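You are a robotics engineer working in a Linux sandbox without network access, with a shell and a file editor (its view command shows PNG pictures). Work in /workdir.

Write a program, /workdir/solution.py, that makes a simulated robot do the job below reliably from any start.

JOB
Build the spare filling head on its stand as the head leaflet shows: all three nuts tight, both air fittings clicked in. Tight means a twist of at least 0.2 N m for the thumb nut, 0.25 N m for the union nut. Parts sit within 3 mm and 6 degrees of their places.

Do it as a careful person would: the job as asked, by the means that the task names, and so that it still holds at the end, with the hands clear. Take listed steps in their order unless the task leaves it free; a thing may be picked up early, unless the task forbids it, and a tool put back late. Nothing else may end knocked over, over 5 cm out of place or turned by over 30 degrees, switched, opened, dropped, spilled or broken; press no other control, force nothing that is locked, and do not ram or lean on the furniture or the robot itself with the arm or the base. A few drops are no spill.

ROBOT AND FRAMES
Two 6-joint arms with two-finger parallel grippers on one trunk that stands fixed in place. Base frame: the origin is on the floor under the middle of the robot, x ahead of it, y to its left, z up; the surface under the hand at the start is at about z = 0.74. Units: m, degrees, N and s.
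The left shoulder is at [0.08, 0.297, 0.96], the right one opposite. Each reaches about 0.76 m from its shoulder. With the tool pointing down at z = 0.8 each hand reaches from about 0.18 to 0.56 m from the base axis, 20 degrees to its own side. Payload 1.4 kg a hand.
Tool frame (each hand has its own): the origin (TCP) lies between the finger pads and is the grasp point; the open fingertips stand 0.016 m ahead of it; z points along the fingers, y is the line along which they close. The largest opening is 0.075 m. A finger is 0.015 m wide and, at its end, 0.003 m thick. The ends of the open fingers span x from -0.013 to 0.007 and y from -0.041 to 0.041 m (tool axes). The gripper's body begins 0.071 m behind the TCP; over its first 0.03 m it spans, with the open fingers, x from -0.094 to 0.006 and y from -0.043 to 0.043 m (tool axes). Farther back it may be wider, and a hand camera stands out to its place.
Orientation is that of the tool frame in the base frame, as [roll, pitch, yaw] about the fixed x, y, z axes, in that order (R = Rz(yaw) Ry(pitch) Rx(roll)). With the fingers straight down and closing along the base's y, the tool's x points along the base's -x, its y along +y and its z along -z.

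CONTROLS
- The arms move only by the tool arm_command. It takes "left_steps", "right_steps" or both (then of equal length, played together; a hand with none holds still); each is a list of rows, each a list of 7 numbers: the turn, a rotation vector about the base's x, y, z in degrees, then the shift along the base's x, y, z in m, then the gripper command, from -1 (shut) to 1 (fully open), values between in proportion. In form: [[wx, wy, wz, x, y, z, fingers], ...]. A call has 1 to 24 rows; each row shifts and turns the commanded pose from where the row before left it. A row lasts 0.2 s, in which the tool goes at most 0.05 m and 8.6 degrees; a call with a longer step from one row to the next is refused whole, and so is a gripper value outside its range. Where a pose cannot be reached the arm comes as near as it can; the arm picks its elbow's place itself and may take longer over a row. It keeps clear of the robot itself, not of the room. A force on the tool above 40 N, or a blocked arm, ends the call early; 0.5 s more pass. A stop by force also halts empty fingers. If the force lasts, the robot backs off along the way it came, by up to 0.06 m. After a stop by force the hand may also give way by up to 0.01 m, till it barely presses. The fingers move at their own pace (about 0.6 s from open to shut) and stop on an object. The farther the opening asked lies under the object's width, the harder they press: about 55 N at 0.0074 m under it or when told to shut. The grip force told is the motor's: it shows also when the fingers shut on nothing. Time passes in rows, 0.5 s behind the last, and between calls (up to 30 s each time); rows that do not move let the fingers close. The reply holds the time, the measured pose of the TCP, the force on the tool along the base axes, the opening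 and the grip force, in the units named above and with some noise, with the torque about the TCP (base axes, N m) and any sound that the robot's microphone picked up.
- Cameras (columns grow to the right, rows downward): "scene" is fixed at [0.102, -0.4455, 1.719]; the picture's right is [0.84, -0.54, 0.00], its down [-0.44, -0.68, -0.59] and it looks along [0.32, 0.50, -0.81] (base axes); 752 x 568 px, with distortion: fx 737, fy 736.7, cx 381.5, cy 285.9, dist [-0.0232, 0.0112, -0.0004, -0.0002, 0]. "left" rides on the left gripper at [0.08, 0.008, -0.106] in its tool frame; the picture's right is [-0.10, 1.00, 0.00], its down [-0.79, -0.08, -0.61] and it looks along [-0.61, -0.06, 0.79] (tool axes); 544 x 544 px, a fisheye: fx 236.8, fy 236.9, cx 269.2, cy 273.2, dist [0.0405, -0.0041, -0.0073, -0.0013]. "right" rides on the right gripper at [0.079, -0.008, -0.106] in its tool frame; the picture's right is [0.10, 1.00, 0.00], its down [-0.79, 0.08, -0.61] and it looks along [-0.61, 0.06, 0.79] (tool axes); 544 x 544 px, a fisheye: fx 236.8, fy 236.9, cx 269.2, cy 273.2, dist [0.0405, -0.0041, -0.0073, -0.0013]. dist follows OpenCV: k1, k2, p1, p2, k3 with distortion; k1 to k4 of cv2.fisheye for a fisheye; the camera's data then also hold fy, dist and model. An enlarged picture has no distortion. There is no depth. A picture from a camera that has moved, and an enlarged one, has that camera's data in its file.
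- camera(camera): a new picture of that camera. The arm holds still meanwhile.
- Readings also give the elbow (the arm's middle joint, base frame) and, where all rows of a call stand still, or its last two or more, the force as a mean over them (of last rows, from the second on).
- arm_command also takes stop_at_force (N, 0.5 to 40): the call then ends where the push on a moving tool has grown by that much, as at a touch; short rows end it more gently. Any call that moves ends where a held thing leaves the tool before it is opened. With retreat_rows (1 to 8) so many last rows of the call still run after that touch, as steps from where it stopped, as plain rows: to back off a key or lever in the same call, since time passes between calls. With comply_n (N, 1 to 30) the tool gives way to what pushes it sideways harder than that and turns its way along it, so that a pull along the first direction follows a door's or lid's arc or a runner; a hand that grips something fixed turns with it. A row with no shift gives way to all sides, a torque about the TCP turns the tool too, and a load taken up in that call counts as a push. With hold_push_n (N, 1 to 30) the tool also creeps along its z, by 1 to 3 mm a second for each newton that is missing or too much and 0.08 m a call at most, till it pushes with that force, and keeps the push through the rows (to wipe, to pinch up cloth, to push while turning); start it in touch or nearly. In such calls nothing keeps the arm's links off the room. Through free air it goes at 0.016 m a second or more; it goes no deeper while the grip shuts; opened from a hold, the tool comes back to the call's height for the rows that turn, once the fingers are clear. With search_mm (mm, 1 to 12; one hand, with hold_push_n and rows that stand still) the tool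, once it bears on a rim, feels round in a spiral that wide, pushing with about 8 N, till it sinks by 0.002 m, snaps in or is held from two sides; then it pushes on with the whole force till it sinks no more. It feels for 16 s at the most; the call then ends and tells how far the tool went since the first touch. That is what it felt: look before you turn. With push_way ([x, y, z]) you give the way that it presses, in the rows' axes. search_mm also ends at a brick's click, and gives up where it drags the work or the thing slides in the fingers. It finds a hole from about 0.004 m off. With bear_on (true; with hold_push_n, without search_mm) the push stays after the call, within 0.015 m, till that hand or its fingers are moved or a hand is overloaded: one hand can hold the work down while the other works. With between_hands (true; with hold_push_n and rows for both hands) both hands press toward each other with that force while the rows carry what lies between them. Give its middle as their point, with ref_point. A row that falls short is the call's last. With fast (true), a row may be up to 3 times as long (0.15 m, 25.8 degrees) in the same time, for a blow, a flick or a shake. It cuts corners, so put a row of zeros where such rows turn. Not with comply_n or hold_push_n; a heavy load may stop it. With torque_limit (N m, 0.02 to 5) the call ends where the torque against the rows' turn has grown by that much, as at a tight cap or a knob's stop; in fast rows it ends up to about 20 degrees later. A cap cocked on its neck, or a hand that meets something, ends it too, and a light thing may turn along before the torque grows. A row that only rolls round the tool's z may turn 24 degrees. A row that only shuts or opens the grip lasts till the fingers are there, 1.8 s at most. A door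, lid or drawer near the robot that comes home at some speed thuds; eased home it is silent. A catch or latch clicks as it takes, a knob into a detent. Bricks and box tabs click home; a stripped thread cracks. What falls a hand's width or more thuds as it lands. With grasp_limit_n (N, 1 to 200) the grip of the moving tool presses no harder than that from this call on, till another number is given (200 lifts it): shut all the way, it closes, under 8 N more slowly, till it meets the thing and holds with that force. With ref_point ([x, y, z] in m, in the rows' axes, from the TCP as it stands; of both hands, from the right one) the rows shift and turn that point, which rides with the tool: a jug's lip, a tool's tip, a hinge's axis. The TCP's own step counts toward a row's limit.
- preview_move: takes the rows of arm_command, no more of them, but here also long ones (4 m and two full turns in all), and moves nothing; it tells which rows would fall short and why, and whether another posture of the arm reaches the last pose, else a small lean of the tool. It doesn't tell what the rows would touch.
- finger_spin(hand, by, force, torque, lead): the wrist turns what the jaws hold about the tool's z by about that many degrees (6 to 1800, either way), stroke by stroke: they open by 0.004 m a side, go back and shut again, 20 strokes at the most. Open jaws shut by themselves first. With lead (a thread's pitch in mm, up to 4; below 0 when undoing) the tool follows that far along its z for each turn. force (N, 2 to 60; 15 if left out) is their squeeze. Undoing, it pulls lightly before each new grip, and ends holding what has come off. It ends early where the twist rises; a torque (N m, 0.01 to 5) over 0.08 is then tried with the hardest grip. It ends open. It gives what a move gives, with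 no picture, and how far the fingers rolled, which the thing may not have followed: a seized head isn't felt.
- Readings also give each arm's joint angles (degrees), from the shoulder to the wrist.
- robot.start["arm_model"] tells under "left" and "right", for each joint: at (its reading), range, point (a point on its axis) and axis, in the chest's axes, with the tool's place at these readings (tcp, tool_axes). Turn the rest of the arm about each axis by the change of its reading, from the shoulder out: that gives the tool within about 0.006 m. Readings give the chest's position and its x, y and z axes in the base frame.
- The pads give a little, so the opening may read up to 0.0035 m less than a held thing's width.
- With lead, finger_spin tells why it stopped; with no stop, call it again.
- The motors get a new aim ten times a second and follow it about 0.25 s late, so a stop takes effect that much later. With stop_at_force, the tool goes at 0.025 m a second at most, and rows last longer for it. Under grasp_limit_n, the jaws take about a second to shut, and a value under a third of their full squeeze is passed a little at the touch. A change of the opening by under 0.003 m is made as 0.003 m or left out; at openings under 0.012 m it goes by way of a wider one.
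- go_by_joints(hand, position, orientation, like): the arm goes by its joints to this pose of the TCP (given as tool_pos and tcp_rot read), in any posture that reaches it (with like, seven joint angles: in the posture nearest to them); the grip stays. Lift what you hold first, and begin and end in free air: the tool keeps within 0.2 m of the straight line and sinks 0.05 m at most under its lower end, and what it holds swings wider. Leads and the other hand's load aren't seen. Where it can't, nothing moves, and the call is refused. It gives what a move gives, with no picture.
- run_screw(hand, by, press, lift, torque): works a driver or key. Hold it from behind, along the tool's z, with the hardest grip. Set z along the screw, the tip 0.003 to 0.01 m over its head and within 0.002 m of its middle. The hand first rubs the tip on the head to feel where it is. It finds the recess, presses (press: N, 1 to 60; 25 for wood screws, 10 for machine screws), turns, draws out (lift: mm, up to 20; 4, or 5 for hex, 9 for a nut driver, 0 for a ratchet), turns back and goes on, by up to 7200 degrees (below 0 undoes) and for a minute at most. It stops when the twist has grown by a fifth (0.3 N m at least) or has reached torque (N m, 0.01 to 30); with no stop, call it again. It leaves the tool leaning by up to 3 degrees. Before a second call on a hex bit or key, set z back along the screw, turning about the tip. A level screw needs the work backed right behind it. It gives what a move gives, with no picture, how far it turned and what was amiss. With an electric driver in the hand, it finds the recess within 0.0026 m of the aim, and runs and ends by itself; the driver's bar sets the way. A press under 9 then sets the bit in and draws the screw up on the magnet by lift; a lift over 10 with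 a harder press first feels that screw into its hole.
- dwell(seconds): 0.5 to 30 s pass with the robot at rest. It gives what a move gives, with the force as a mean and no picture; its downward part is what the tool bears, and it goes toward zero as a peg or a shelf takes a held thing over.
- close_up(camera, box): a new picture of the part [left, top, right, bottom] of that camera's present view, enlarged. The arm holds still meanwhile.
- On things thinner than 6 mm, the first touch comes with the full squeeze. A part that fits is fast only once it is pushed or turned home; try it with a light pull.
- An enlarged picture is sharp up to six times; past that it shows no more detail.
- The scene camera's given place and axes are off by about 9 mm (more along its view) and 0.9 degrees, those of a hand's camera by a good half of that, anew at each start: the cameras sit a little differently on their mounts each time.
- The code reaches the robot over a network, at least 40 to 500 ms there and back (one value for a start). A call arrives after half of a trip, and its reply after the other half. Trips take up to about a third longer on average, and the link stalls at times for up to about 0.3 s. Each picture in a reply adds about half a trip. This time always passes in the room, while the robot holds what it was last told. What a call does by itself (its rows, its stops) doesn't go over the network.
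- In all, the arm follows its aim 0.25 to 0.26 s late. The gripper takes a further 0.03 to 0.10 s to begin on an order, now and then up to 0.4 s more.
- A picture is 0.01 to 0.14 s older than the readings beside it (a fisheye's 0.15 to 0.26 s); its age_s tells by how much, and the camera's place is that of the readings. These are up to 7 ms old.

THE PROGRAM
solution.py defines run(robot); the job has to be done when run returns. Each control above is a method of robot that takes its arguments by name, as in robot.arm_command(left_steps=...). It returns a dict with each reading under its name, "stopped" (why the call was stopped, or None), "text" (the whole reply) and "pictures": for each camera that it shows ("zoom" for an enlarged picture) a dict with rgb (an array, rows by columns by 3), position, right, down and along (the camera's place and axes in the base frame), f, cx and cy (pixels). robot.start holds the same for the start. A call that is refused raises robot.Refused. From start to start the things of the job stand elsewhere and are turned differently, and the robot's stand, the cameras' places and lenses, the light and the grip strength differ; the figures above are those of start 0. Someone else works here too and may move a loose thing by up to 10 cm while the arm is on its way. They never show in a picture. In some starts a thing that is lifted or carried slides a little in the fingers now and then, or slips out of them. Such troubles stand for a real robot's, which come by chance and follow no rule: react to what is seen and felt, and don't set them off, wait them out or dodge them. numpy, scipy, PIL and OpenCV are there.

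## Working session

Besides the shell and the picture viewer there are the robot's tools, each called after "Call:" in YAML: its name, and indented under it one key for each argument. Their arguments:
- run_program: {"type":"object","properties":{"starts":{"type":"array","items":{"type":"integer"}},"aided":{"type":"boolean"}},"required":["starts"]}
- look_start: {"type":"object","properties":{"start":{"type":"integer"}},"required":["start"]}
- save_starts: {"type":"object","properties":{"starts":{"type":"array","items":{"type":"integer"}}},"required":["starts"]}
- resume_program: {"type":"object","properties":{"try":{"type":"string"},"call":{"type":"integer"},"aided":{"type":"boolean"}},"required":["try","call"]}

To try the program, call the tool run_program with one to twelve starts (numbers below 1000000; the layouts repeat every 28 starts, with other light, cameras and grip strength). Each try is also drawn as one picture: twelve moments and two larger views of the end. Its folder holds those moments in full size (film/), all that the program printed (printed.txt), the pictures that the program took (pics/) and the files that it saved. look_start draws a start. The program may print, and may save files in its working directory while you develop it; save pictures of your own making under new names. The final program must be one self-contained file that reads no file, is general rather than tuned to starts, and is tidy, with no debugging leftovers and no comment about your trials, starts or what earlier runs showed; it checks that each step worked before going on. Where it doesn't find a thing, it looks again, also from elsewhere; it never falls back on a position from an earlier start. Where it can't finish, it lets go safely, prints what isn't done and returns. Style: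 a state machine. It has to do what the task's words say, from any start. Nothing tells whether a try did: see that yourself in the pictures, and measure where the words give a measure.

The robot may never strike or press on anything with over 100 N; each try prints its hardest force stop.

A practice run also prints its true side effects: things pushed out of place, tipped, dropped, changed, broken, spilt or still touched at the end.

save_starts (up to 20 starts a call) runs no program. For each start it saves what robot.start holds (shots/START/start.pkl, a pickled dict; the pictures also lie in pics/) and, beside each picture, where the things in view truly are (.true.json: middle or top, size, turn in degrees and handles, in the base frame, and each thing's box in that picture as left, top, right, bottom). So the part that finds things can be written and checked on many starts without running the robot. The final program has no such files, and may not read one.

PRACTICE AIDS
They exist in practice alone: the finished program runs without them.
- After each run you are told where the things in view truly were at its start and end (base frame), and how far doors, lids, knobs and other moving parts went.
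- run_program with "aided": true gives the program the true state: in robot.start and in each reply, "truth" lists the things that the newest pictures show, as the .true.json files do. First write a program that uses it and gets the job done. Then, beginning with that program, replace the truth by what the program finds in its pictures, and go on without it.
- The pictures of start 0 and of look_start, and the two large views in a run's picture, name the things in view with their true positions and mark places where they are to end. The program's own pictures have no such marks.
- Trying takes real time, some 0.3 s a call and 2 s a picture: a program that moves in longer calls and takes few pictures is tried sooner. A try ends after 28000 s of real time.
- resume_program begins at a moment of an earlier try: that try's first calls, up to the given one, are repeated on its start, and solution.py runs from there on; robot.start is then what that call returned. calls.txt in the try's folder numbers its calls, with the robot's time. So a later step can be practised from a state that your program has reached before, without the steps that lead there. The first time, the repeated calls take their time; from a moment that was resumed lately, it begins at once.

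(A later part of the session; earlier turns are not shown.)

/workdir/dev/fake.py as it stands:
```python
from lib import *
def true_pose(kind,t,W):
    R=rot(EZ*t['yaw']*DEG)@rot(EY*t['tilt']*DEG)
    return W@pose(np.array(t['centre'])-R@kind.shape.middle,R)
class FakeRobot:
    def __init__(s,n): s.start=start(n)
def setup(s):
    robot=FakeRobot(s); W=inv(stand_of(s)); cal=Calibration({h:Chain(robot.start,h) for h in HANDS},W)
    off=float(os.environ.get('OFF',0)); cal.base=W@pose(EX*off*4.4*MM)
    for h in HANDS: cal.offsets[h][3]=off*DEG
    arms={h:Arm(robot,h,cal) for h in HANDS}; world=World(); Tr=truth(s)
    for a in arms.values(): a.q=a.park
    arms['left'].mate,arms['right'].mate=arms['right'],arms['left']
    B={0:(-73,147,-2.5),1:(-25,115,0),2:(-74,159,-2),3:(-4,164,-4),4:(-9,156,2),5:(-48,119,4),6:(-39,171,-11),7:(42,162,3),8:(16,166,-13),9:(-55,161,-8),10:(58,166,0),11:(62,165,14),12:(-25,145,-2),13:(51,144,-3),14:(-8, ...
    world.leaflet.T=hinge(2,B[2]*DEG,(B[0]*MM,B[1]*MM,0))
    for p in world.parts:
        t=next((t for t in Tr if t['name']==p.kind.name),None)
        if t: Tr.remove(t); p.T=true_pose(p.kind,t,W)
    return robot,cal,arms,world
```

```bash
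cd /workdir; cat dev/f.sh dev/ov.sh dev/over.sh; cat runs/044_start24/printed.txt | head -50; wc runs/044_start24/dev.txt; grep -n "^[0-9]* *[A-Z]" runs/044_start24/dev.txt | head -5; head -c 3000 runs/044_start24/dev.txt
```

```text
f () 
{ 
    awk -v a=$2 -v b=$3 '/^[A-Z_]+ call /{c=$3} c>=a && c<=b' runs/$1/dev.txt | grep -v "^ *reg\|^CHOOSE call\|^CHECK call" | sed -E 's/ [lrs][^ ]* 0\.[0-9]+\/[0-9]+ [0-9.]+mm [0-9.]+°(\|[lrs][^ ]* 0\.[0-9]+\/[0-9]+ [0-9.]+mm [0-9.]+°)*//' | cut -c1-${4:-230}
}
#!/bin/bash
# usage: ov.sh RUN n1 n2 ... -> dev/o.png
python - "$@" <<'P'
import sys,cv2,numpy as np
ims=[]
run=None
for a in sys.argv[1:]:
    if '_' in a: run=a
    else: ims.append(cv2.imread('/workdir/runs/%s/ov/%03d.jpg'%(run,int(a))))
rows=[[]]
for im in ims:
    if sum(i.shape[1] for i in rows[-1])+im.shape[1]>1340: rows.append([])
    rows[-1].append(im)
rows=[np.hstack(r) for r in rows]; w=max(r.shape[1] for r in rows)
cv2.imwrite('/workdir/dev/o.png',np.vstack([np.pad(r,((0,0),(0,w-r.shape[1]),(0,0))) for r in rows]))
P
#!/bin/bash
# usage: over.sh NNN
for d in /workdir/runs/$1_start*; do echo "== $(basename $d)"; awk '/^[A-Z_]+ call /{c=$3} /^[A-Z_]+:|!!|Trace|Error/{sub(/; the commanded pose.*/,""); print c, $0}' $d/dev.txt | cut -c1-${W:-130}; done
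done 1 troubles 40 cpu 368 MB 304
  676  7854 41680 runs/044_start24/dev.txt
1:ORIENT call 0 t None cpu 1
2:SURVEY call 45 t 95.1 cpu 7
5:CHOOSE call 93 t 149.2 cpu 47
6:REACH call 93 t 149.2 cpu 47 buffer left final cost 0.8 tilt 35
7:REACH: the nozzle liner has been moved
ORIENT call 0 t None cpu 1
SURVEY call 45 t 95.1 cpu 7
  reg s 0.62/4016 0.5mm 0.1°|l 0.57/2009 1.1mm 0.5°|l 0.63/1792 0.3mm 0.3°|l 0.57/3195 2.3mm 0.4°|r 0.63/2031 1.2mm 0.1°|r 0.54/1985 2.3mm 0.4°|r 0.49/1837 1.7mm 0.5°|r 0.48/1235 5.8mm 1.3°|r 0.46/1245 2.9mm 0.7°
  found 9 plate 81 [-4, -190, 8] | liner 93 [-339, 168, 51] | dish 98 [460, -82, 9] | cylinder 69 [181, -213, 24] | gasket 88 [290, -162, 10] | nut 100 [-94, -87, 10] | nut 86 [361, -110, 10] | buffer 87 [-378, 104, 6] | buffer 83 [-303, -186, 6] | body 54 [169, -63, 39] | stem 53 [-391, -47, 49] | gripper 60 [-39, 69, 40] | nut 49 [310, 79, 17] | eye 61 [-160, -1, 23] | spring 57 [391, 109, 13] | fitting 55 [-276, -186, 8][0.71, 0.7, -0.02] | fitting 48 [-18, -43, 15][-0.08, 1.0, -0.02] MISSING []
CHOOSE call 93 t 149.2 cpu 47
REACH call 93 t 149.2 cpu 47 buffer left final cost 0.8 tilt 35
REACH: the nozzle liner has been moved
RECOVER call 97 t 189.3 cpu 49
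SURVEY call 101 t 209.6 cpu 49
  reg s 0.62/3931 0.6mm 0.1°|l 0.58/1953 1.7mm 0.5°|l 0.62/1991 0.6mm 0.4°|l 0.57/3057 1.4mm 0.4°|r 0.63/2279 1.2mm 0.3°|r 0.59/1994 1.0mm 0.3°|r 0.54/1735 4.0mm 0.4°|r 0.54/1002 4.7mm 1.2°|r 0.53/854 2.6mm 0.5°
  found 9 plate 82 [-3, -189, 8] | liner 92 [-339, 169, 51] | dish 98 [460, -82, 9] | cylinder 73 [182, -212, 24] | gasket 92 [290, -161, 10] | eye 63 [-161, -1, 23] | nut 98 [-94, -86, 10] | nut 91 [361, -110, 10] | buffer 80 [-378, 104, 6] | buffer 79 [-303, -186, 6] | body 55 [169, -64, 39] | stem 55 [-391, -47, 49] | gripper 61 [-39, 69, 40] | nut 50 [310, 78, 17] | spring 58 [390, 108, 13] | fitting 56 [-276, -186, 8][0.71, 0.7, -0.02] | fitting 46 [-18, -43, 15][-0.08, 1.0, -0.02] MISSING []
CHOOSE call 151 t 264.2 cpu 63
REACH call 151 t 264.2 cpu 63 buffer left final cost 2.3 tilt 35
  eye_on #1 True sup 0.66 1.03/223 [ 1.07  2.06 -1.46] [ 0.51 -0.04 -0.  ] 
GRASP call 156 t 283.4 cpu 64
   settle left True [0.01 2.1  1.15] -> [ 0.47  0.95 -0.05] [0.27 0.5  0.15] 5.0s
  eye_on #2 True sup 0.70 1.07/174 [-1.58 -0.99  0.85] [-0.03  0.12 -0.  ] 
   settle left True [-1.11 -0.04  0.8 ] -> [ 0.21 -0.55  0.78] [ 0.12  0.33 -0.01] 1.8s
   fingers [ 0 11] 20.7 8.9
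CARRY call 166 t 300.1 cpu 64
INSERT call 168 t 310.2 cpu 64
  measure #3 l 0.69/416 1.5mm 0.3°|r 0.51/354 4.5mm 1.2°|s 0.58/601 0.7mm 0.1° sup 0.55 0.81/199 moved [ 0.98 -1.56  0.24] [-0.47  0.04 -0.  ] off [ 1.93 -2.81 46.85] [-0.55 -0.1   0.  ] 
   settle left True [-1.6   3.62 -5.93] -> [-0.27 -0.05 -0.84] [-0.06  0.28  0.01] 7.9s
  measure #4 l 0.65/424 0.5mm 0.3°|r 0.48/383 4.4mm 1.0°|s 0.54/569 0.6mm 0.1° sup 0.55 0.81/191 moved [-0.68  0.28 -0.17] [ 0.03 -0.11  0.01] off [-0.07  1.15 41.6 ] [ 0.09 -0.38  0.  ] 
   press [1] [0.] F [-3.1, 2.5, 2.0] off [-0.33 -0.51 33.65] [-0.74 -0.04  0.  ] 
   press [3] [0.6] F [0.4, -0.7, 2.6] off [-1.45 -1.99 21.  ] [-1.82  0.19  0.  ] 
   press [2] [0.] F [1.5, 0.1, 7.2] off [ 1.15 -0.99 -1.03] [-0.17  0.22  0.  ] 
RELEASE call 184 t 335.7 cpu 66
   fingers [0.0
```

```bash
cd /workdir; . dev/f.sh; f 044_start24 184 480 260
```

```text
RELEASE call 184 t 335.7 cpu 66
   fingers [0.03] 33.3 0.1
  checked #5 buffer sup 0.68 1.02/277 off [-0.23  0.68 -0.35] [-1.47  0.63  0.  ] 
REACH call 190 t 340.3 cpu 71 valve stem left stage [-135. -142.    0.] cost 0.6 tilt 20
  eye_on #6 True sup 0.63 0.89/309 [-0.33  0.02 -1.64] [-0.05  0.27 -0.03] 
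GRASP call 194 t 350.7 cpu 72
   settle left True [ 0.58 -1.3  -2.93] -> [0.05 1.16 0.56] [-0.16  0.13 -0.03] 3.5s
  eye_on #7 True sup 0.63 0.86/293 [ 0.29 -0.84  1.08] [-0.19  0.07  0.  ] 
   settle left True [0.39 0.47 1.63] -> [ 0.39  0.3  -0.78] [-0.25  0.21 -0.03] 1.7s
   fingers [  0 200] 8.8 52.6
   !! 203 {'stopped': 'stopped in row 7 (left hand): the held thing left the tool; the commanded pose is now the measured one'}
GRASP: the left arm stopped in row 7 (left hand): the held thing left the tool; the commanded pose is now the measured one
RECOVER call 205 t 367.0 cpu 72
   fingers [0.03] 28.1 0.1
SURVEY call 209 t 381.7 cpu 72
  found 9 plate 81 [-3, -189, 8] | liner 92 [-339, 168, 51] | dish 98 [460, -82, 9] | cylinder 73 [182, -212, 24] | gasket 93 [289, -162, 10] | eye 65 [-161, -1, 23] | nut 98 [-94, -86, 10] | nut 92 [360, -109, 10] | body 56 [169, -64, 39] | stem 55 [-391, -48
REACH call 259 t 443.3 cpu 105 valve stem left stage [-135. -142.    0.] cost 1.0 tilt 20
  eye_on #8 True sup 0.66 0.79/307 [ 0.34 -0.45  0.29] [-0.01  0.22 -0.  ] 
GRASP call 264 t 475.5 cpu 106
   settle left True [1.17 1.38 0.43] -> [-0.1   0.95  0.43] [0.28 0.1  0.05] 1.2s
  eye_on #9 True sup 0.67 0.75/309 [ 0.   -0.17  0.04] [0.01 0.08 0.  ] 
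   settle left True [-0.03  0.77  0.47] -> [-0.03  0.77  0.47] [0.28 0.18 0.05] 0.0s
   fingers [  0 200] 8.8 51.6
CARRY call 270 t 486.1 cpu 106
SET_DOWN call 272 t 495.0 cpu 106
  eye_on #10 True sup 0.62 0.86/273 [ 0.61  0.27 -0.33] [-0.1  -0.64  0.02] 
   press [1.5] [] F [0.6, 0.8, 7.3] off [-170.37 -141.8   -54.57] [ 0.17  0.29 -0.  ] 
RELEASE call 274 t 498.4 cpu 107
   fingers [0.02] 20.9 0.1
REACH call 277 t 503.0 cpu 112 valve stem right stage [ 390. -172.    0.] cost 0.5 tilt 30
  eye_on #11 True sup 0.58 0.75/313 [-1.06  0.76  3.06] [-0.32  0.61 -0.01] 
GRASP call 283 t 520.5 cpu 113
   settle right True [-0.87 -1.44 -2.11] -> [ 0.34 -0.09 -0.97] [ 0.07 -0.12 -0.1 ] 2.4s
  eye_on #12 True sup 0.62 0.79/316 [-0.64 -1.12  0.44] [ 0.18  0.12 -0.  ] 
   settle right True [-0.21 -1.35 -0.53] -> [-0.52  0.02 -0.37] [ 0.64  0.   -0.11] 1.7s
   fingers [  0 200] 8.8 52.2
CARRY call 291 t 533.7 cpu 113
SET_DOWN call 293 t 541.3 cpu 113
  eye_on #13 True sup 0.58 0.76/279 [0.25 0.37 0.57] [ 0.8  -0.31  0.22] 
   press [1.5] [] F [-1.2, 1.2, 5.3] off [ 355.14 -172.7   -55.8 ] [-0.   -0.04 -0.  ] 
RELEASE call 295 t 544.9 cpu 113
   fingers [0.02] 20.9 0.0
REACH call 298 t 549.7 cpu 118 thumb nut left stage [ -75. -127.    0.] cost 0.3 tilt 20
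  eye_on #14 True sup 0.88 1.21/260 [0.82 0.04 0.88] [ 0.3  -0.26  0.41] 
GRASP call 303 t 563.4 cpu 119
   settle left True [-0.72 -1.43 -2.79] -> [0.58 0.69 0.19] [ 0.03 -0.    0.01] 1.2s
  eye_on #15 True sup 0.87 1.19/270 [-0.13 -0.    0.53] [ 0.12 -0.01  0.  ] 
   settle left True [0.45 0.68 0.71] -> [0.45 0.68 0.71] [ 0.14 -0.02  0.01] 0.0s
   fingers [  0 200] 24.8 52.1
CARRY call 309 t 574.7 cpu 119
   !! 310 {'stopped': 'stopped in row 8 (left hand): the held thing left the tool; the commanded pose is now the measured one'}
CARRY: the left arm stopped in row 8 (left hand): the held thing left the tool; the commanded pose is now the measured one
RECOVER call 312 t 579.1 cpu 120
   fingers [0.04] 44.5 0.1
SURVEY call 316 t 593.4 cpu 120
  found 9 plate 82 [-4, -190, 8] | liner 91 [-339, 168, 51] | dish 96 [461, -82, 9] | cylinder 72 [182, -212, 24] | gasket 91 [290, -162, 10] | eye 62 [-161, -1, 23] | body 55 [169, -64, 39] | stem 55 [388, -169, 49] | gripper 60 [-39, 68, 40] | nut 51 [310, 7
REACH call 366 t 650.6 cpu 150 photo eye left stage [-150. -142.    0.] cost 0.7 tilt 35
  eye_on #16 True sup 0.73 0.95/260 [-1.51 -0.84  0.8 ] [-0.08  0.23  0.01] 
GRASP call 370 t 678.0 cpu 151
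   settle left True [-0.56 -1.23 -3.38] -> [-0.73 -0.5   0.27] [-0.72  0.16 -0.17] 2.4s
  eye_on #17 True sup 0.72 0.91/264 [ 2.27  1.05 -0.38] [ 0.04 -0.23  0.  ] 
   settle left True [ 1.49  0.53 -0.1 ] -> [ 0.89  0.41 -0.31] [-0.68  0.05 -0.27] 2.8s
   fingers [  0 200] 13.7 52.1
CARRY call 379 t 692.2 cpu 151
SET_DOWN call 380 t 696.3 cpu 151
  eye_on #18 True sup 0.75 0.96/216 [ 0.08 -0.48  0.21] [-0.29 -1.12  0.  ] 
   press [1.5] [] F [0.9, 1.0, 5.4] off [ -68.95 -141.08  -79.55] [ 0.7  -0.07 -0.  ] 
RELEASE call 382 t 699.9 cpu 151
   fingers [0.03] 25.7 0.1
REACH call 385 t 704.7 cpu 156 photo eye left stage [-150. -142.    0.] cost 0.5 tilt 20
  eye_on #19 True sup 0.70 0.97/254 [-0.89  0.21  1.37] [-0.48  0.07 -0.11] 
GRASP call 389 t 711.6 cpu 157
   settle left True [ 0.08  0.58 -0.96] -> [ 0.08  0.58 -0.96] [-0.    0.   -0.11] 0.0s
  eye_on #20 True sup 0.74 0.98/252 [-0.51 -0.16 -0.03] [-0.04  0.02 -0.  ] 
   settle left True [-0.42  0.43 -1.  ] -> [-0.42  0.43 -1.  ] [-0.04  0.02 -0.11] 0.0s
   fingers [  0 200] 13.7 52.0
CARRY call 394 t 721.3 cpu 157
SET_DOWN call 395 t 723.4 cpu 157
  eye_on #21 True sup 0.83 1.03/196 [-0.3   0.12  0.84] [ 1.62 -0.17 -0.16] 
   press [1.5] [] F [-5.3, 1.7, 4.3] off [ -68.13 -137.99  -78.61] [ 0.6  -0.53 -0.  ] 
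RELEASE call 397 t 726.9 cpu 157
   fingers [0.03] 25.7 0.1
REACH call 400 t 731.5 cpu 161 photo eye left stage [-150. -142.    0.] cost 0.5 tilt 20
  eye_on #22 True sup 0.73 0.98/254 [ 0.33 -0.24  1.11] [-0.45  0.15  0.11] 
GRASP call 404 t 737.9 cpu 162
   settle left True [-0.41 -0.37 -1.95] -> [0.29 0.19 0.39] [-0.15 -0.06 -0.02] 1.1s
  eye_on #23 True sup 0.72 0.91/256 [ 0.51 -0.27  0.22] [ 0.03 -0.04 -0.  ] 
   settle left True [ 0.79 -0.09  0.61] -> [ 0.79 -0.09  0.61] [-0.12 -0.1  -0.02] 0.0s
   fingers [  0 200] 13.7 52.3
CARRY call 410 t 748.7 cpu 162
SET_DOWN call 411 t 750.8 cpu 162
  eye_on #24 True sup 0.81 1.03/188 [ 0.13 -0.19  0.78] [ 0.76 -1.65  0.17] 
   press [1.5] [] F [-3.7, 3.7, 4.5] off [ -68.76 -140.99  -78.39] [0.54 0.11 0.  ] 
RELEASE call 413 t 754.4 cpu 163
   fingers [0.03] 25.7 0.1
REACH call 416 t 758.9 cpu 167 photo eye left stage [-150. -142.    0.] cost 0.5 tilt 20
  eye_on #25 True sup 0.72 0.97/254 [-1.68  0.51  1.08] [-0.6  -0.04 -0.88] 
GRASP call 420 t 765.4 cpu 168
   settle left True [-0.21 -0.38 -1.84] -> [-0.34 -0.4  -0.97] [-0.54  0.13 -0.09] 1.2s
  eye_on #26 True sup 0.64 0.86/252 [ 0.92 -0.02  0.14] [ 0.55 -0.26  0.  ] 
   settle left True [ 0.52 -0.55 -0.83] -> [ 0.52 -0.55 -0.83] [ 0.02 -0.14 -0.09] 0.0s
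   fingers [  0 200] 13.7 51.9
CARRY call 426 t 776.2 cpu 168
SET_DOWN call 427 t 778.3 cpu 168
  eye_on #27 True sup 0.82 1.02/196 [-0.16 -0.74  1.05] [ 0.33 -1.54 -0.11] 
   press [1.5] [] F [-1.2, 1.2, 9.1] off [ -70.67 -144.51  -78.5 ] [-0.06  0.23 -0.  ] 
RELEASE call 429 t 781.6 cpu 168
   fingers [0.03] 25.7 0.0
REACH call 432 t 786.3 cpu 172 photo eye left stage [-150. -142.    0.] cost 0.5 tilt 20
  eye_on #28 True sup 0.73 0.99/253 [-1.59  0.72  1.21] [-0.54 -0.05 -0.85] 
GRASP call 436 t 792.9 cpu 174
   settle left True [-0.11 -0.63 -2.13] -> [ 0.09  0.37 -0.97] [-0.31  0.16  0.02] 2.4s
  eye_on #29 True sup 0.71 0.94/254 [ 0.36 -0.31  0.22] [0.08 0.12 0.  ] 
   settle left True [ 0.48  0.04 -0.75] -> [ 0.48  0.04 -0.75] [-0.23  0.29  0.02] 0.0s
   fingers [  0 200] 13.7 51.9
CARRY call 443 t 804.9 cpu 174
SET_DOWN call 444 t 807.0 cpu 174
  eye_on #30 True sup 0.80 1.02/192 [ 0.08 -0.28  0.72] [ 0.87 -1.65  0.09] 
   press [1.5] [] F [-4.4, 3.8, 5.6] off [ -70.66 -144.25  -78.54] [0.06 0.19 0.  ] 
RELEASE call 446 t 810.6 cpu 174
   fingers [0.03] 25.7 0.0
REACH call 449 t 815.1 cpu 178 photo eye left stage [-150. -142.    0.] cost 0.5 tilt 20
  eye_on #31 True sup 0.74 1.00/254 [-1.43  0.54  1.08] [-0.56 -0.03 -0.69] 
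GRASP call 453 t 821.2 cpu 179
   settle left True [-0.03  0.26 -1.59] -> [-0.32  0.01  0.12] [-0.59  0.2   0.03] 1.2s
  eye_on #32 True sup 0.73 0.96/258 [ 0.63 -0.38  0.25] [0.17 0.05 0.  ] 
   settle left True [ 0.31 -0.41  0.36] -> [ 0.31 -0.41  0.36] [-0.43  0.25  0.03] 0.0s
   fingers [  0 200] 13.7 51.8
CARRY call 459 t 831.8 cpu 179
SET_DOWN call 460 t 833.8 cpu 179
  eye_on #33 True sup 0.81 1.03/189 [ 0.1  -0.24  0.67] [ 0.65 -1.54  0.11] 
   press [1.5] [] F [-0.1, 0.7, 6.4] off [ -69.1  -141.37  -78.66] [0.51 0.22 0.  ] 
RELEASE call 462 t 837.3 cpu 179
   fingers [0.03] 25.7 0.2
REACH call 465 t 841.7 cpu 182 photo eye left stage [-150. -142.    0.] cost 0.5 tilt 20
  eye_on #34 True sup 0.73 0.98/254 [-1.54  0.66  1.2 ] [-0.51  0.   -0.67] 
GRASP call 469 t 846.8 cpu 182
   settle left True [ 0.21  0.8  -1.3 ] -> [-0.14  0.44  0.09] [-0.59  0.09  0.05] 1.1s
  eye_on #35 True sup 0.74 0.97/258 [ 0.35 -0.55  0.29] [0.17 0.07 0.  ] 
   settle left True [ 0.22 -0.15  0.38] -> [ 0.22 -0.15  0.38] [-0.42  0.16  0.05] 0.0s
   fingers [  0 200] 13.7 51.8
CARRY call 475 t 857.3 cpu 182
SET_DOWN call 476 t 859.4 cpu 183
  eye_on #36 True sup 0.81 1.04/187 [ 0.14 -0.01  0.49] [ 0.76 -1.27  0.06] 
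   press [1.5] [] F [-1.6, 2.0, 9.2] off [ -72.07 -145.95  -78.91] [-0.31  0.37 -0.  ] 
RELEASE call 478 t 862.7 cpu 183
   fingers [0.03] 25.7 0.0
```

```bash
cd /workdir; grep -E "^[A-Z_]+:|^REACH call|^SET_DOWN" runs/044_start24/dev.txt | cut -c1-170 | tail -90
```

```text
GRASP: the left arm stopped in row 7 (left hand): the held thing left the tool; the commanded pose is now the measured one
REACH call 259 t 443.3 cpu 105 valve stem left stage [-135. -142.    0.] cost 1.0 tilt 20
SET_DOWN call 272 t 495.0 cpu 106
REACH call 277 t 503.0 cpu 112 valve stem right stage [ 390. -172.    0.] cost 0.5 tilt 30
SET_DOWN call 293 t 541.3 cpu 113
REACH call 298 t 549.7 cpu 118 thumb nut left stage [ -75. -127.    0.] cost 0.3 tilt 20
CARRY: the left arm stopped in row 8 (left hand): the held thing left the tool; the commanded pose is now the measured one
REACH call 366 t 650.6 cpu 150 photo eye left stage [-150. -142.    0.] cost 0.7 tilt 35
SET_DOWN call 380 t 696.3 cpu 151
REACH call 385 t 704.7 cpu 156 photo eye left stage [-150. -142.    0.] cost 0.5 tilt 20
SET_DOWN call 395 t 723.4 cpu 157
REACH call 400 t 731.5 cpu 161 photo eye left stage [-150. -142.    0.] cost 0.5 tilt 20
SET_DOWN call 411 t 750.8 cpu 162
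REACH call 416 t 758.9 cpu 167 photo eye left stage [-150. -142.    0.] cost 0.5 tilt 20
SET_DOWN call 427 t 778.3 cpu 168
REACH call 432 t 786.3 cpu 172 photo eye left stage [-150. -142.    0.] cost 0.5 tilt 20
SET_DOWN call 444 t 807.0 cpu 174
REACH call 449 t 815.1 cpu 178 photo eye left stage [-150. -142.    0.] cost 0.5 tilt 20
SET_DOWN call 460 t 833.8 cpu 179
REACH call 465 t 841.7 cpu 182 photo eye left stage [-150. -142.    0.] cost 0.5 tilt 20
SET_DOWN call 476 t 859.4 cpu 183
REACH call 481 t 867.2 cpu 185 photo eye left stage [-150. -142.    0.] cost 0.5 tilt 20
SET_DOWN call 491 t 883.6 cpu 186
REACH call 496 t 891.7 cpu 189 photo eye left stage [-150. -142.    0.] cost 0.5 tilt 20
SET_DOWN call 506 t 908.0 cpu 190
REACH call 511 t 916.1 cpu 193 photo eye left stage [-150. -142.    0.] cost 0.5 tilt 20
SET_DOWN call 521 t 932.8 cpu 194
REACH call 526 t 940.6 cpu 197 photo eye left stage [-150. -142.    0.] cost 0.5 tilt 20
SET_DOWN call 538 t 959.6 cpu 198
REACH call 543 t 967.6 cpu 201 photo eye left stage [-150. -142.    0.] cost 0.5 tilt 20
SET_DOWN call 554 t 985.4 cpu 202
REACH call 559 t 993.3 cpu 206 photo eye left stage [-150. -142.    0.] cost 0.5 tilt 20
SET_DOWN call 569 t 1011.2 cpu 207
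REACH call 574 t 1019.1 cpu 211 photo eye left stage [-150. -142.    0.] cost 0.5 tilt 20
SET_DOWN call 585 t 1038.2 cpu 213
REACH call 590 t 1046.3 cpu 217 photo eye left stage [-150. -142.    0.] cost 0.5 tilt 20
SET_DOWN call 601 t 1065.4 cpu 218
REACH call 606 t 1073.2 cpu 222 photo eye left stage [-150. -142.    0.] cost 0.5 tilt 20
SET_DOWN call 616 t 1091.0 cpu 223
REACH call 621 t 1098.9 cpu 227 photo eye left stage [-150. -142.    0.] cost 0.5 tilt 20
SET_DOWN call 631 t 1116.8 cpu 228
REACH call 636 t 1124.9 cpu 232 photo eye left stage [-150. -142.    0.] cost 0.5 tilt 20
SET_DOWN call 649 t 1146.1 cpu 233
REACH call 654 t 1154.1 cpu 237 photo eye left stage [-150. -142.    0.] cost 0.5 tilt 20
SET_DOWN call 664 t 1171.9 cpu 239
REACH call 669 t 1180.0 cpu 242 photo eye left stage [-150. -142.    0.] cost 0.5 tilt 20
SET_DOWN call 679 t 1197.9 cpu 244
REACH call 684 t 1205.9 cpu 248 photo eye left stage [-150. -142.    0.] cost 0.5 tilt 20
SET_DOWN call 696 t 1226.1 cpu 249
REACH call 701 t 1233.8 cpu 253 photo eye left stage [-150. -142.    0.] cost 0.5 tilt 20
SET_DOWN call 711 t 1251.5 cpu 254
REACH call 716 t 1259.5 cpu 258 photo eye left stage [-150. -142.    0.] cost 0.5 tilt 20
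SET_DOWN call 727 t 1278.8 cpu 259
REACH call 732 t 1286.8 cpu 263 photo eye left stage [-150. -142.    0.] cost 0.5 tilt 20
SET_DOWN call 744 t 1307.1 cpu 265
REACH call 749 t 1315.2 cpu 269 photo eye left stage [-150. -142.    0.] cost 0.5 tilt 20
SET_DOWN call 759 t 1333.1 cpu 270
REACH call 764 t 1341.2 cpu 274 photo eye left stage [-150. -142.    0.] cost 0.5 tilt 20
SET_DOWN call 775 t 1359.9 cpu 275
REACH call 780 t 1368.1 cpu 279 photo eye left stage [-150. -142.    0.] cost 0.5 tilt 20
SET_DOWN call 790 t 1386.0 cpu 280
REACH call 795 t 1393.8 cpu 285 photo eye left stage [-150. -142.    0.] cost 0.5 tilt 20
SET_DOWN call 805 t 1412.2 cpu 286
REACH call 810 t 1420.4 cpu 291 photo eye left stage [-150. -142.    0.] cost 0.5 tilt 20
SET_DOWN call 820 t 1438.9 cpu 292
REACH call 825 t 1446.8 cpu 297 photo eye left stage [-150. -142.    0.] cost 0.5 tilt 20
SET_DOWN call 836 t 1466.8 cpu 298
REACH call 841 t 1474.6 cpu 303 photo eye left stage [-150. -142.    0.] cost 0.5 tilt 20
SET_DOWN call 851 t 1493.2 cpu 304
REACH call 856 t 1501.3 cpu 309 photo eye left stage [-150. -142.    0.] cost 0.5 tilt 20
SET_DOWN call 866 t 1520.0 cpu 310
REACH call 871 t 1528.1 cpu 315 photo eye left stage [-150. -142.    0.] cost 0.5 tilt 20
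SET_DOWN call 881 t 1546.6 cpu 316
REACH call 886 t 1554.5 cpu 320 photo eye left stage [-150. -142.    0.] cost 0.5 tilt 20
SET_DOWN call 897 t 1574.2 cpu 322
REACH call 902 t 1582.5 cpu 327 photo eye left stage [-150. -142.    0.] cost 0.5 tilt 20
SET_DOWN call 912 t 1601.5 cpu 328
REACH call 917 t 1609.4 cpu 333 photo eye left stage [-150. -142.    0.] cost 0.5 tilt 20
SET_DOWN call 927 t 1628.1 cpu 334
REACH call 932 t 1636.2 cpu 339 photo eye left stage [-150. -142.    0.] cost 0.5 tilt 20
SET_DOWN call 942 t 1654.5 cpu 340
REACH call 947 t 1662.7 cpu 344 photo eye left stage [-150. -142.    0.] cost 0.5 tilt 20
SET_DOWN call 957 t 1680.6 cpu 345
REACH call 962 t 1688.5 cpu 350 photo eye left stage [-150. -142.    0.] cost 0.5 tilt 20
SET_DOWN call 973 t 1707.9 cpu 351
REACH call 978 t 1716.2 cpu 356 photo eye left stage [-150. -142.    0.] cost 0.5 tilt 20
SET_DOWN call 988 t 1734.5 cpu 357
REACH call 993 t 1742.5 cpu 361 photo eye left stage [-150. -142.    0.] cost 0.5 tilt 20
SET_DOWN call 1004 t 1761.8 cpu 363
REACH call 1009 t 1769.9 cpu 367 photo eye left stage [-150. -142.    0.] cost 0.5 tilt 20
```

```bash
cd /workdir; cat dev/ck.py dev/sim_plan.py dev/par.sh; ls runs/044_start24/ck | sort -n | head -20 | tr '\n' ' '; cat dev/stress.py
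```

```text
exec(open('/workdir/dev/lib.py').read())
def items(r):
    with open(f'/workdir/runs/{r}/log.pkl','rb') as f:
        while True:
            try: yield pickle.load(f)
            except Exception: return
class _R: pass
def restore(run, call):
    name, d, tr = pickle.load(open(f'/workdir/runs/{run}/ck/{call}.pkl', 'rb')); robot=_R()
    robot.start = pickle.load(open(f'/workdir/runs/{run}/start.pkl', 'rb')); job = Job(robot); P = job.world.parts
    vars(job).update(d['job']); vars(job.calibration).update(d['cal']); job.eyes.mounts, job.eyes.scene = d['eyes']; job.world.leaflet.T = d['leaflet']
    for p, v in zip(P, d['parts']): vars(p).update(v)
    for h, (v, i) in d['arms'].items(): vars(job.arms[h]).update(v); job.arms[h].part = None if i is None else P[i]
    if d['move']: job.move = Move(**{**d['move'], 'part': P[d['move']['part']], 'arm': job.arms[d['move']['arm']]})
    job.truth=tr
    return job
from fake import *
for s in map(int,sys.argv[1:]):
    robot,cal,arms,world=setup(s); P=Planner(arms,cal,world); t0=time.time(); out=[]
    def do(m):
        a=m.arm; p=m.part; a.opening=a.grip=m.opening; T=p.T@m.grip
        q=a.solve(shifted(T,EZ*HOVER)); r1=P.route(a,q); a.q=a.solve(T); a.carry(p); a.q=q; a.opening=a.grip=m.width
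        q=a.solve(shifted(m.place,EZ*(P.entry(p)-p.kind.drop if m.final else HOVER))); r2=P.route(a,q); a.q=q; a.carry(None); p.T=m.goal; p.seated=m.final; p.handled+=1
        r3=P.route(a,a.park); a.q=a.park
        out.append('%s%s:%s%.0f/%.0f(%.1f)%s'%('' if m.final else '~',p.kind.name.split()[-1],a.hand[0],np.degrees(np.arccos(-T[2,2].clip(-1,1))),np.degrees(np.arccos(-m.place[2,2].clip(-1,1))),m.cost,''.join('!%d'%i for i,r in enumerate((r1,r2,r3)) if r is None)))
    for p in world.parts[4:]:
        if p.T is not None and P.in_the_way(p):
            m=P.stage(p)
            do(m) if m else out.append('CANTSTAGE '+p.kind.name)
    for p in world.parts:
        if p.T is None: continue
        for k in range(4):
            m=P.plan(p)
            if m is None: break
            do(m)
            if m.final: break
        if p.kind.thread and p.seated: m=P.sweep(p); out.append('[%s%d t%.0f]'%(m.arm.hand[0],len(m.grip),np.degrees(np.arccos(-m.grip[0][2,2]))))
        if not p.seated: out.append('FAIL '+p.kind.name); p.T=p.drawn; p.seated=True
    print(s,' '.join(out),'%.0fs'%(time.time()-t0))
#!/bin/bash
# usage: par.sh script args...  (splits args over two processes)
export OMP_NUM_THREADS=1 OPENBLAS_NUM_THREADS=1
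s=$1; shift; a=(); b=(); i=0; for x in "$@"; do if ((i++%2)); then b+=($x); else a+=($x); fi; done
python $s ${a[@]} > /tmp/pa.txt 2>&1 & python $s ${b[@]} > /tmp/pb.txt 2>&1; wait; cat /tmp/pa.txt /tmp/pb.txt
0.pkl 45.pkl 93.pkl 97.pkl 101.pkl 151.pkl 156.pkl 166.pkl 168.pkl 184.pkl 187.pkl 190.pkl 194.pkl 205.pkl 209.pkl 259.pkl 264.pkl 270.pkl 272.pkl 274.pkl from fake import *
N=int(os.environ.get('N',8))
for idx in map(int,sys.argv[1:]):
    rng=np.random.default_rng(idx); t0=time.time(); kind=STEPS[idx][0]; line=[]
    for rest in kind.rests:
        if kind.shape is LINER and 0.05<rest[2,2]<0.9: continue
        res=[]
        for n in range(N):
            s=int(rng.integers(20)); robot,cal,arms,world=setup(s); P=Planner(arms,cal,world); p=world.parts[idx]
            for o in world.parts[:idx]: o.T=o.drawn; o.seated=True
            for o in world.parts[idx+1:]:
                if o.T is not None and abs(o.middle[0])<.15 and abs(o.middle[1])<.06: o.T=None
            while True:
                T=hinge(2,rng.uniform(0,6.28),(rng.uniform(-.3,.38),rng.uniform(-.22,.11),0))@rest; pts=apply(T,kind.points)
                if clearance(pts[None],np.zeros(len(pts)),[b for b in world.bodies(p) if b is not world.table],.02)[0]>0.5*MM: break
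            p.T=T; p.handled=1; out=''
            for k in range(5):
                m=P.plan(p)
                if m is None: out+='X(s%d %d,%d/%d)'%(s,*(T[:2,3]/MM),bearing(T[:3,2] if abs(T[2,2])<.9 else T[:3,0])/DEG); break
                if abs(m.grip[2,1])>0.8:
                    m.arm.q=m.arm.solve(m.part.T@m.grip); P.aside(m); m.arm.q=m.arm.park; out+='a'
                else: out+='u' if m.part is not p else 'F' if m.final else 's'
                m.part.T=m.goal; m.part.handled+=1
                if m.final: break
            res.append(out)
        line.append('%d: %s'%(round(math.degrees(math.acos(rest[2,2]))),' '.join(res)))
    print(kind.name,' | '.join(line),'%.0fs'%(time.time()-t0),flush=True)
```

View /workdir/runs/044_start24/film.png

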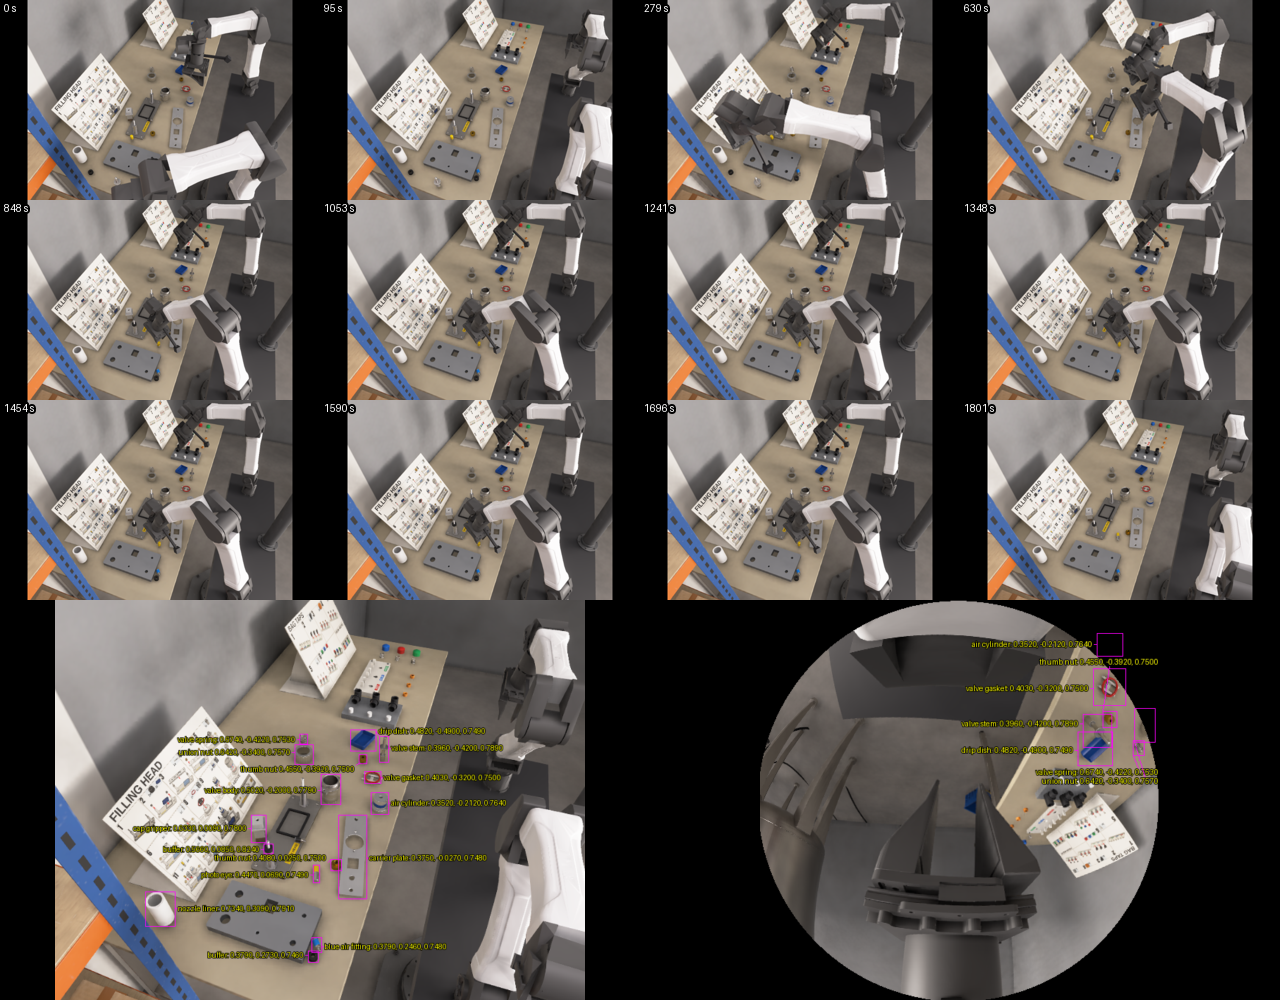

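```bash
cd /workdir; cat src/f_arm.py src/c_robot.py
```

```text
# --------------------------------------------------------------------------
# Moving an arm whose joints are soft and stick
# --------------------------------------------------------------------------

class Trouble(Exception):
    """A step did not go as planned."""


class Stop(Trouble):
    """The robot ended a move early."""


class Arm:
    """Drives one arm by its joints. All poses are in world axes."""
    STIFFNESS = np.array([80, 80, 80, 10, 10, 10])
    BIAS = np.array([[0, -0.15, -0.23, 0.17, 0, 0], [0, 0, 0.28, -0.27, 0.4, 0]]) * DEG
    DRAG = np.array([[0.63, 1.22, 1.18, 1.41, 1.18, 1.0], [0, 2.7, 0.3, 0.39, 0, 0]]) * DEG
    YIELD = np.array([0.35, 0.65, 0.5, 0.4, 0.4, 0.42])
    SCATTER = np.array([0.1, 0.2, 0.2, 0.05, 0.05, 0.06]) * DEG
    STRIDE = np.array([5, 5, 6, 8, 8, 8]) * DEG
    FOLDED = np.array([0, -40, 35, 75, 0, 0]) * DEG
    JOINTS = np.arange(6)

    def __init__(self, robot, hand, calibration):
        self.robot, self.hand, self.calibration = robot, hand, calibration
        self.chain = calibration.chains[hand]
        self.mate, self.part, self.hold, self.heard = None, None, np.eye(4), ""
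        self.park = self.FOLDED + np.eye(6)[0] * math.copysign(88 * DEG, self.chain.foot[1])
        self.read(robot.start)
        self.aim, self.commanded, self.grip = self.q, self.chain.tool(self.q), OPEN
        self.drag, self.kick = np.zeros((2, 6)), np.full((2, 6), 1.33)

    def read(self, reply):
        self.reply, self.q = reply, self.chain.read(reply, self.hand)
        self.opening = reply[self.hand + "_opening"]
        self.heard += reply.get("heard") or ""
        if self.part is not None:
            self.part.T = self.T @ self.hold

    def carry(self, part):
        """From now on this part (or nothing) rides with the tool."""
        self.part = part
        if part is not None:
            self.hold = inv(self.T) @ part.T

    def frames(self, q=None):
        return self.calibration.frames(self.hand, self.q if q is None else q)

    @property
    def T(self):
        return self.frames()[-1]

    @property
    def foot(self):
        return apply(self.calibration.base, self.chain.foot) * [1, 1, 0]

    @property
    def parked(self):
        return abs(self.q - self.park).max() < 5 * DEG

    @property
    def outreach(self):
        """How much farther out than read the wrist stands, since it is bent more than read."""
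        return 0.2 * self.calibration.offsets[self.hand][3]

    def room(self, q):
        """The angle left to the joints' ends and to a straight elbow, both as read and truly."""
        bend = q[..., 2:3] - Chain.STRAIGHT
        straighter = bend - np.sqrt(np.maximum(bend ** 2 - 4 * self.outreach / Chain.UPPER, 0))
        true = q + self.calibration.offsets[self.hand] + straighter * [0, 0.5, -1, 0.5, 0, 0]
        return np.minimum(self.chain.room(q), self.chain.room(true))

    def off_trunk(self, postures, opening, enough):
        """How far the arm keeps from the robot's trunk, both as read and truly."""
        trunk = Body(TRUNK, pose(EX * max(0, -self.outreach)))
        return clearance(*arm_balls(self.chain.frames(postures), opening), [trunk], enough)

    def solve(self, T):
        return self.calibration.solve(self.hand, T)

    def jacobian(self, q, point):
        """Twist of the tool about one of its points, for each joint."""
        return carry(self.frames(q)[-1][:3, :3] @ point) @ self.calibration.jacobian(self.hand, q)

    def strain(self, q, force, point):
        """How far the aim must lead the joints for a point of the tool to exert this force."""
        return self.jacobian(q, point)[:3].T @ force / self.STIFFNESS

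    def slack(self, q):
        """The aim at which the joints rest in the middle of their friction."""
        aim = q + self.BIAS[0] + self.BIAS[1] * Calibration.levers(q)
        if self.part is None:
            return aim
        return aim + self.strain(q, EZ * self.part.kind.weight, apply(self.hold, self.part.shape.middle))

    def rows(self, aims):
        """The rows that lead through these aims, each with the aim and the commanded pose that it ends on."""
        lowest = np.maximum(self.chain.low, [-9, -9, Chain.STRAIGHT + 10 * DEG, -9, -9, -9])
        ahead = [np.clip(aim, lowest, self.chain.high) for aim in aims[::-1]]
        here, T, rows = self.aim, self.commanded, []
        while ahead:
            shift, turn = gap(T, self.chain.tool(ahead[-1]))
            if norm(shift) > 49 * MM or norm(turn) > 8.5 * DEG:
                ahead.append((here + ahead[-1]) / 2)
            else:
                shift, turn = shift.round(4), (turn / DEG).round(2)
                here, T = ahead.pop(), pose(T[:3, 3] + shift, rot(turn * DEG) @ T[:3, :3])
                rows.append(([*map(float, (*turn, *shift)), float(2 * self.grip / OPEN - 1)], here, T))
        return rows

    def send(self, aims, **options):
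        rows = self.rows(aims)
        for batch in np.array_split(np.arange(len(rows)), math.ceil(len(rows) / 24)):
            reply = self.robot.arm_command(**{self.hand + "_steps": [rows[index][0] for index in batch]}, **options)
            self.read(reply)
            self.mate.read(reply)
            self.aim, self.commanded = rows[batch[-1]][1:]
            if reply["stopped"] or any("out of reach" in key for key in reply):
                self.retake()
                self.mate.retake()
                raise Stop(f"the {self.hand} arm {reply['stopped'] or 'fell short'}")

    def retake(self):
        """Aims the arm at where it is, so that its aim is known."""
        keys = ("_tool_pos", "_tcp_rot", "_joint angles")
        position, orientation, angles = (self.reply[self.hand + key] for key in keys)
        self.aim = self.q
        self.commanded = pose(position, Rotation.from_euler("xyz", orientation, degrees=True).as_matrix())
        self.read(self.robot.go_by_joints(hand=self.hand, position=position, orientation=orientation, like=angles))

    def fingers(self, opening, force=200):
        self.grip = float(np.clip(opening, 0, OPEN))
        self.send([self.aim], grasp_limit_n=force)

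    def lead(self, q, step):
        """How far the aim must run ahead of the joints for them to slide along a step."""
        drag = self.DRAG[0] + self.DRAG[1] * Calibration.levers(q) + self.drag[(step > 0) * 1, self.JOINTS]
        return np.clip(step / (0.1 * DEG), -1, 1) * drag

    def track(self, postures, pace):
        """Aims that draw the joints through these postures, slowly at first and at the end."""
        postures = np.array([self.q, *postures])
        steps = np.diff(postures, axis=0)
        lengths = []
        for q, step in zip(postures, steps):
            shift, turn = np.split(self.chain.jacobian(q + step / 2) @ step, 2)
            lengths.append(max(*abs(step) / self.STRIDE, norm(shift) / (38 * MM), norm(turn) / (7 * DEG), 1e-6))
        marks = np.cumsum([0, *lengths]) / pace
        speeds = np.array([0.1, 0.5] + [1] * max(0, math.ceil(marks[-1] - 1.45)) + [0.6, 0.2, 0.05])
        aims = []
        for mark in np.cumsum(speeds) * marks[-1] / speeds.sum():
            leg = min(np.searchsorted(marks, mark), len(steps)) - 1
            q = postures[leg] + steps[leg] * (mark - marks[leg]) * pace / lengths[leg]
            aims.append(self.slack(q) + self.lead(q, steps[leg]))
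        return aims

    def glide(self, postures, pace=1.0, free=True):
        """Moves through these postures; in free air it learns the friction from where it ends."""
        last = postures[-1] - [self.q, *postures][-2]
        self.send(self.track(postures, pace) + [self.slack(postures[-1])])
        if free:
            short = np.clip((postures[-1] - self.q) * np.sign(last), -0.6 * DEG, 0.6 * DEG)
            self.drag[(last > 0) * 1, self.JOINTS] += 0.15 * short * (abs(last) > DEG)

    def line(self, goal):
        """Postures along the straight way to a pose."""
        T = self.T
        shift, turn = gap(T, goal)
        count = math.ceil(max(norm(shift) / (25 * MM), norm(turn) / (10 * DEG), 0.1))
        return list(self.solve(np.array([between(T, goal, (k + 1) / count) for k in range(count)])))

    def nudge(self, step):
        """Shifts the joints by a small step, with a brief tug that just overcomes their friction."""
        before, side, way = self.q, ((step > 0) * 1, self.JOINTS), np.sign(step)
        tug = self.kick[side] * self.lead(before, way) + step / self.YIELD
        with contextlib.suppress(Stop):
            self.send([self.slack(before) + tug, self.slack(before + step)])
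        moved = (self.q - before) * way
        short = np.clip((abs(step) - moved) / self.YIELD / self.DRAG[0], -0.4, 0.4)
        stuck = moved < np.minimum(0.04 * DEG, abs(step) / 2)
        self.kick[side] = np.clip(self.kick[side] + abs(way) * (0.25 * short + 0.06 * stuck), 0.9, 1.8)

    def settle(self, goal, point, way=EZ, across=MM, along=1.5 * MM, turn=1.5 * DEG, tries=8, sink=np.inf):
        """Nudges the arm till a point of the tool is where the goal has it, or has sunk too far under that."""
        def weights(across):
            W = np.eye(6) / turn
            W[:3, :3] = np.eye(3) / across + np.outer(way, way) * (1 / along - 1 / across)
            return W

        def best_step(W, joints):
            options = []
            for count in range(1, len(joints) + 1):
                for some in map(list, itertools.combinations(joints, count)):
                    A, step = W @ J[:, some], np.zeros(6)
                    step[some] = np.linalg.lstsq(A, W @ miss, rcond=None)[0]
                    left = norm(W @ (miss - J @ step))
                    options.append((left ** 2 + norm(A * self.SCATTER[some]) ** 2 / 2, left, step))
            return min(options, key=lambda option: option[0])[1:]

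        for attempt in range(tries + 1):
            T, J = self.T, self.jacobian(self.q, point)
            miss = np.concatenate([apply(goal, point) - apply(T, point), gap(T, goal)[1]])
            if norm(weights(across) @ miss) < 1:
                return True
            if attempt == tries or miss[2] > sink:
                return False
            left, step = best_step(weights(across), (3, 4, 5))
            if left > 0.75 and attempt < tries - 3:
                step = best_step(weights(max(across, 2.5 * MM)), range(6))[1]
            if abs(step).max() > 1.2 * DEG:
                self.glide([self.q + step], pace=0.3, free=False)
            else:
                self.nudge(step)

    def relax(self):
        self.send([self.slack(self.q)])

    def press(self, postures, point, force, shake=0.0, rounds=1, pace=0.3):
        """Moves through these postures and ends bearing down on a point, shaking the wrist if asked."""
        q = postures[-1]
        aims, push = self.track(postures, pace), self.strain(q, -EZ * force, point)
        firm = aims[-1] + push
        aims += [aims[-1] + push * share for share in np.linspace(0, 1, 2 + int(force / 5))[1:]]
        if shake:
            firm[3:] = (self.slack(q) + push)[3:]
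            sway = abs(self.lead(q, np.ones(6))) + shake
            for k in range(1, 6 * rounds + 1):
                aims.append(firm + sway * min(1, k / 4) * [0, 0, 0, math.cos(k), math.sin(k), math.cos(1.6 * k)])
        self.send(aims + [firm])

    def stroke(self, postures, point, force):
        """Turns a nut through these postures, bearing down on it; gives the torque read at the end."""
        self.send([aim + self.strain(aim, -EZ * force, point) for aim in self.track(postures[1:], 1)])
        return self.reply[self.hand + "_moment"][2]


# --------------------------------------------------------------------------
# The robot's own shape (tool axes, mm)
# --------------------------------------------------------------------------

def finger_section(z):
    """At height z: the finger's far edge in x, and its thickness."""
    heights = [-72, -58, -44, -30, -11, 12, 16]
    return (np.interp(z, heights, [-95, -95, -63, -48, -30, -9.5, -5.5]),
            np.interp(z, heights, [30, 30, 21, 15.5, 7.6, 3.5, 3]))


def finger_shape(side):
    def rim(z):
        far, thick = finger_section(z)
        return box((far - 1.2, 7.5), (-0.3 * side, (thick + 1) * side), (z + 1.2 * (z > 15),))
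    return Shape(*[Hull(sum(map(rim, heights), []), DARK) for heights in ((16, -11), (-11, -44), (-44, -58, -72))])


def finger_balls():
    """Points on a finger, each with the distance that it should keep."""
    points = []
    for z in (16, 11, 5, -2, -11, -21, -32, -45, -58):
        far, thick = finger_section(z)
        for x in np.linspace(far, 6, 2 + int((6 - far) / (11 - z / 5))):
            points += [(x, y, z, 2.5 - z / 30) for y in np.linspace(0, thick, 2 + int(thick / 16))]
    return np.array(points) * MM


def balls(radius, a, b=None):
    """Rows of a centre and a radius that fill the way from a to b."""
    count = 1 if b is None else 2 + int(norm(np.subtract(a, b)) / radius)
    return np.hstack([np.linspace(a, a if b is None else b, count), np.full((count, 1), radius)]) * MM


FINGERS = {side: finger_shape(side) for side in (1, -1)}
FINGER_LINES = ([(6, 0.2, 15.7), (6, 2.2, 15.7)], [(5.5, 3.15, 14), (5.5, 7.55, -11), (5.5, 22.8, -48)],
                [(5, 0.1, 16), (-4, 0.1, 16)], [(-9.2, 0.1, 12), (-18.2, 0.1, 1.4), (-47.5, 2.2, -30)])
FINGER_EDGES = {side: Shape(Wire(*[np.array(line) * (1, side, 1) for line in FINGER_LINES])) for side in (1, -1)}
FINGER_BALLS = finger_balls()
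PAD = np.array([0, 0, 11.5]) * MM
PALM = Shape(Hull(box((-97, 8), (-47, 47), (-70, -98)), DARK), rod(32, -200, -98, DARK, (-44, 0)))
CAMERA = Shape(Hull(box((-16, 76), (-14, 14), (-116, -132)), DARK), Hull(box((70, 108), (-24, 24), (-102, -140)), DARK))
UPPER_ARM = Shape(Hull(box((-42, 42), (-48, 48), (-45, 305)), LIGHT))
FOREARM = Shape(Hull(box((-35, 35), (-42, 42), (-35, 35)) + box((20, 80), (-42, 42), (25, 95)), DARK),
                Hull(box((60, 282), (-42, 42), (25, 95)), LIGHT))
WRIST = Shape(Hull(box((0, 108), (-40, 40), (-36, 104)), DARK))
HAND_BALLS = np.vstack([balls(14, (x, -34, -84), (x, 34, -84)) for x in (-84, -64, -44, -24, -4)]
                       + [balls(31, (-44, 0, -110), (-44, 0, -185)), balls(18, (-82, 0, -105)),
                          balls(10, (0, 0, -125), (70, 0, -123)), balls(17, (89, -9, -121), (89, 9, -121))])
TRUNK = Shape(Hull(box((-60, 166), (-460, 460), (825, 890)), DARK),
              *[rod(48, 890, 1000, DARK, (65, y)) for y in (-298, 298)])
LINK_BALLS = [balls(48, (0, 0, 200), (0, 0, 264)), balls(42, (40, 0, 55), (245, 0, 60)),
              balls(38, (74, 0, 0), (74, 0, 72))]


def arm_bodies(frames, opening, with_camera=True):
    """The bodies of an arm with these link frames, as they hide things in pictures."""
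    T = frames[-1]
    fingers = [Body(shape, T @ pose(EY * side * opening / 2)) for side, shape in FINGERS.items()]
    links = [Body(shape, frame) for shape, frame in zip((UPPER_ARM, FOREARM, WRIST, PALM), frames)]
    return fingers + links + [Body(CAMERA, T)] * with_camera


def both_fingers(opening):
    one = FINGER_BALLS + [0, opening / 2, 0, 0]
    return np.vstack([one, one * [1, -1, 1, 1]])


def arm_balls(frames, opening, load=()):
    """Centres and radii of balls that hold an arm and its margins, for stacks of link frames."""
    hand = np.vstack([both_fingers(opening), HAND_BALLS + [0, 0, 0, 4 * MM], *load])
    groups = [link + [0, 0, 0, 10 * MM] for link in LINK_BALLS] + [hand]
    return (np.concatenate([apply_each(frame, group[:, :3]) for frame, group in zip(frames, groups)], 1),
            np.concatenate([group[:, 3] for group in groups]))
```

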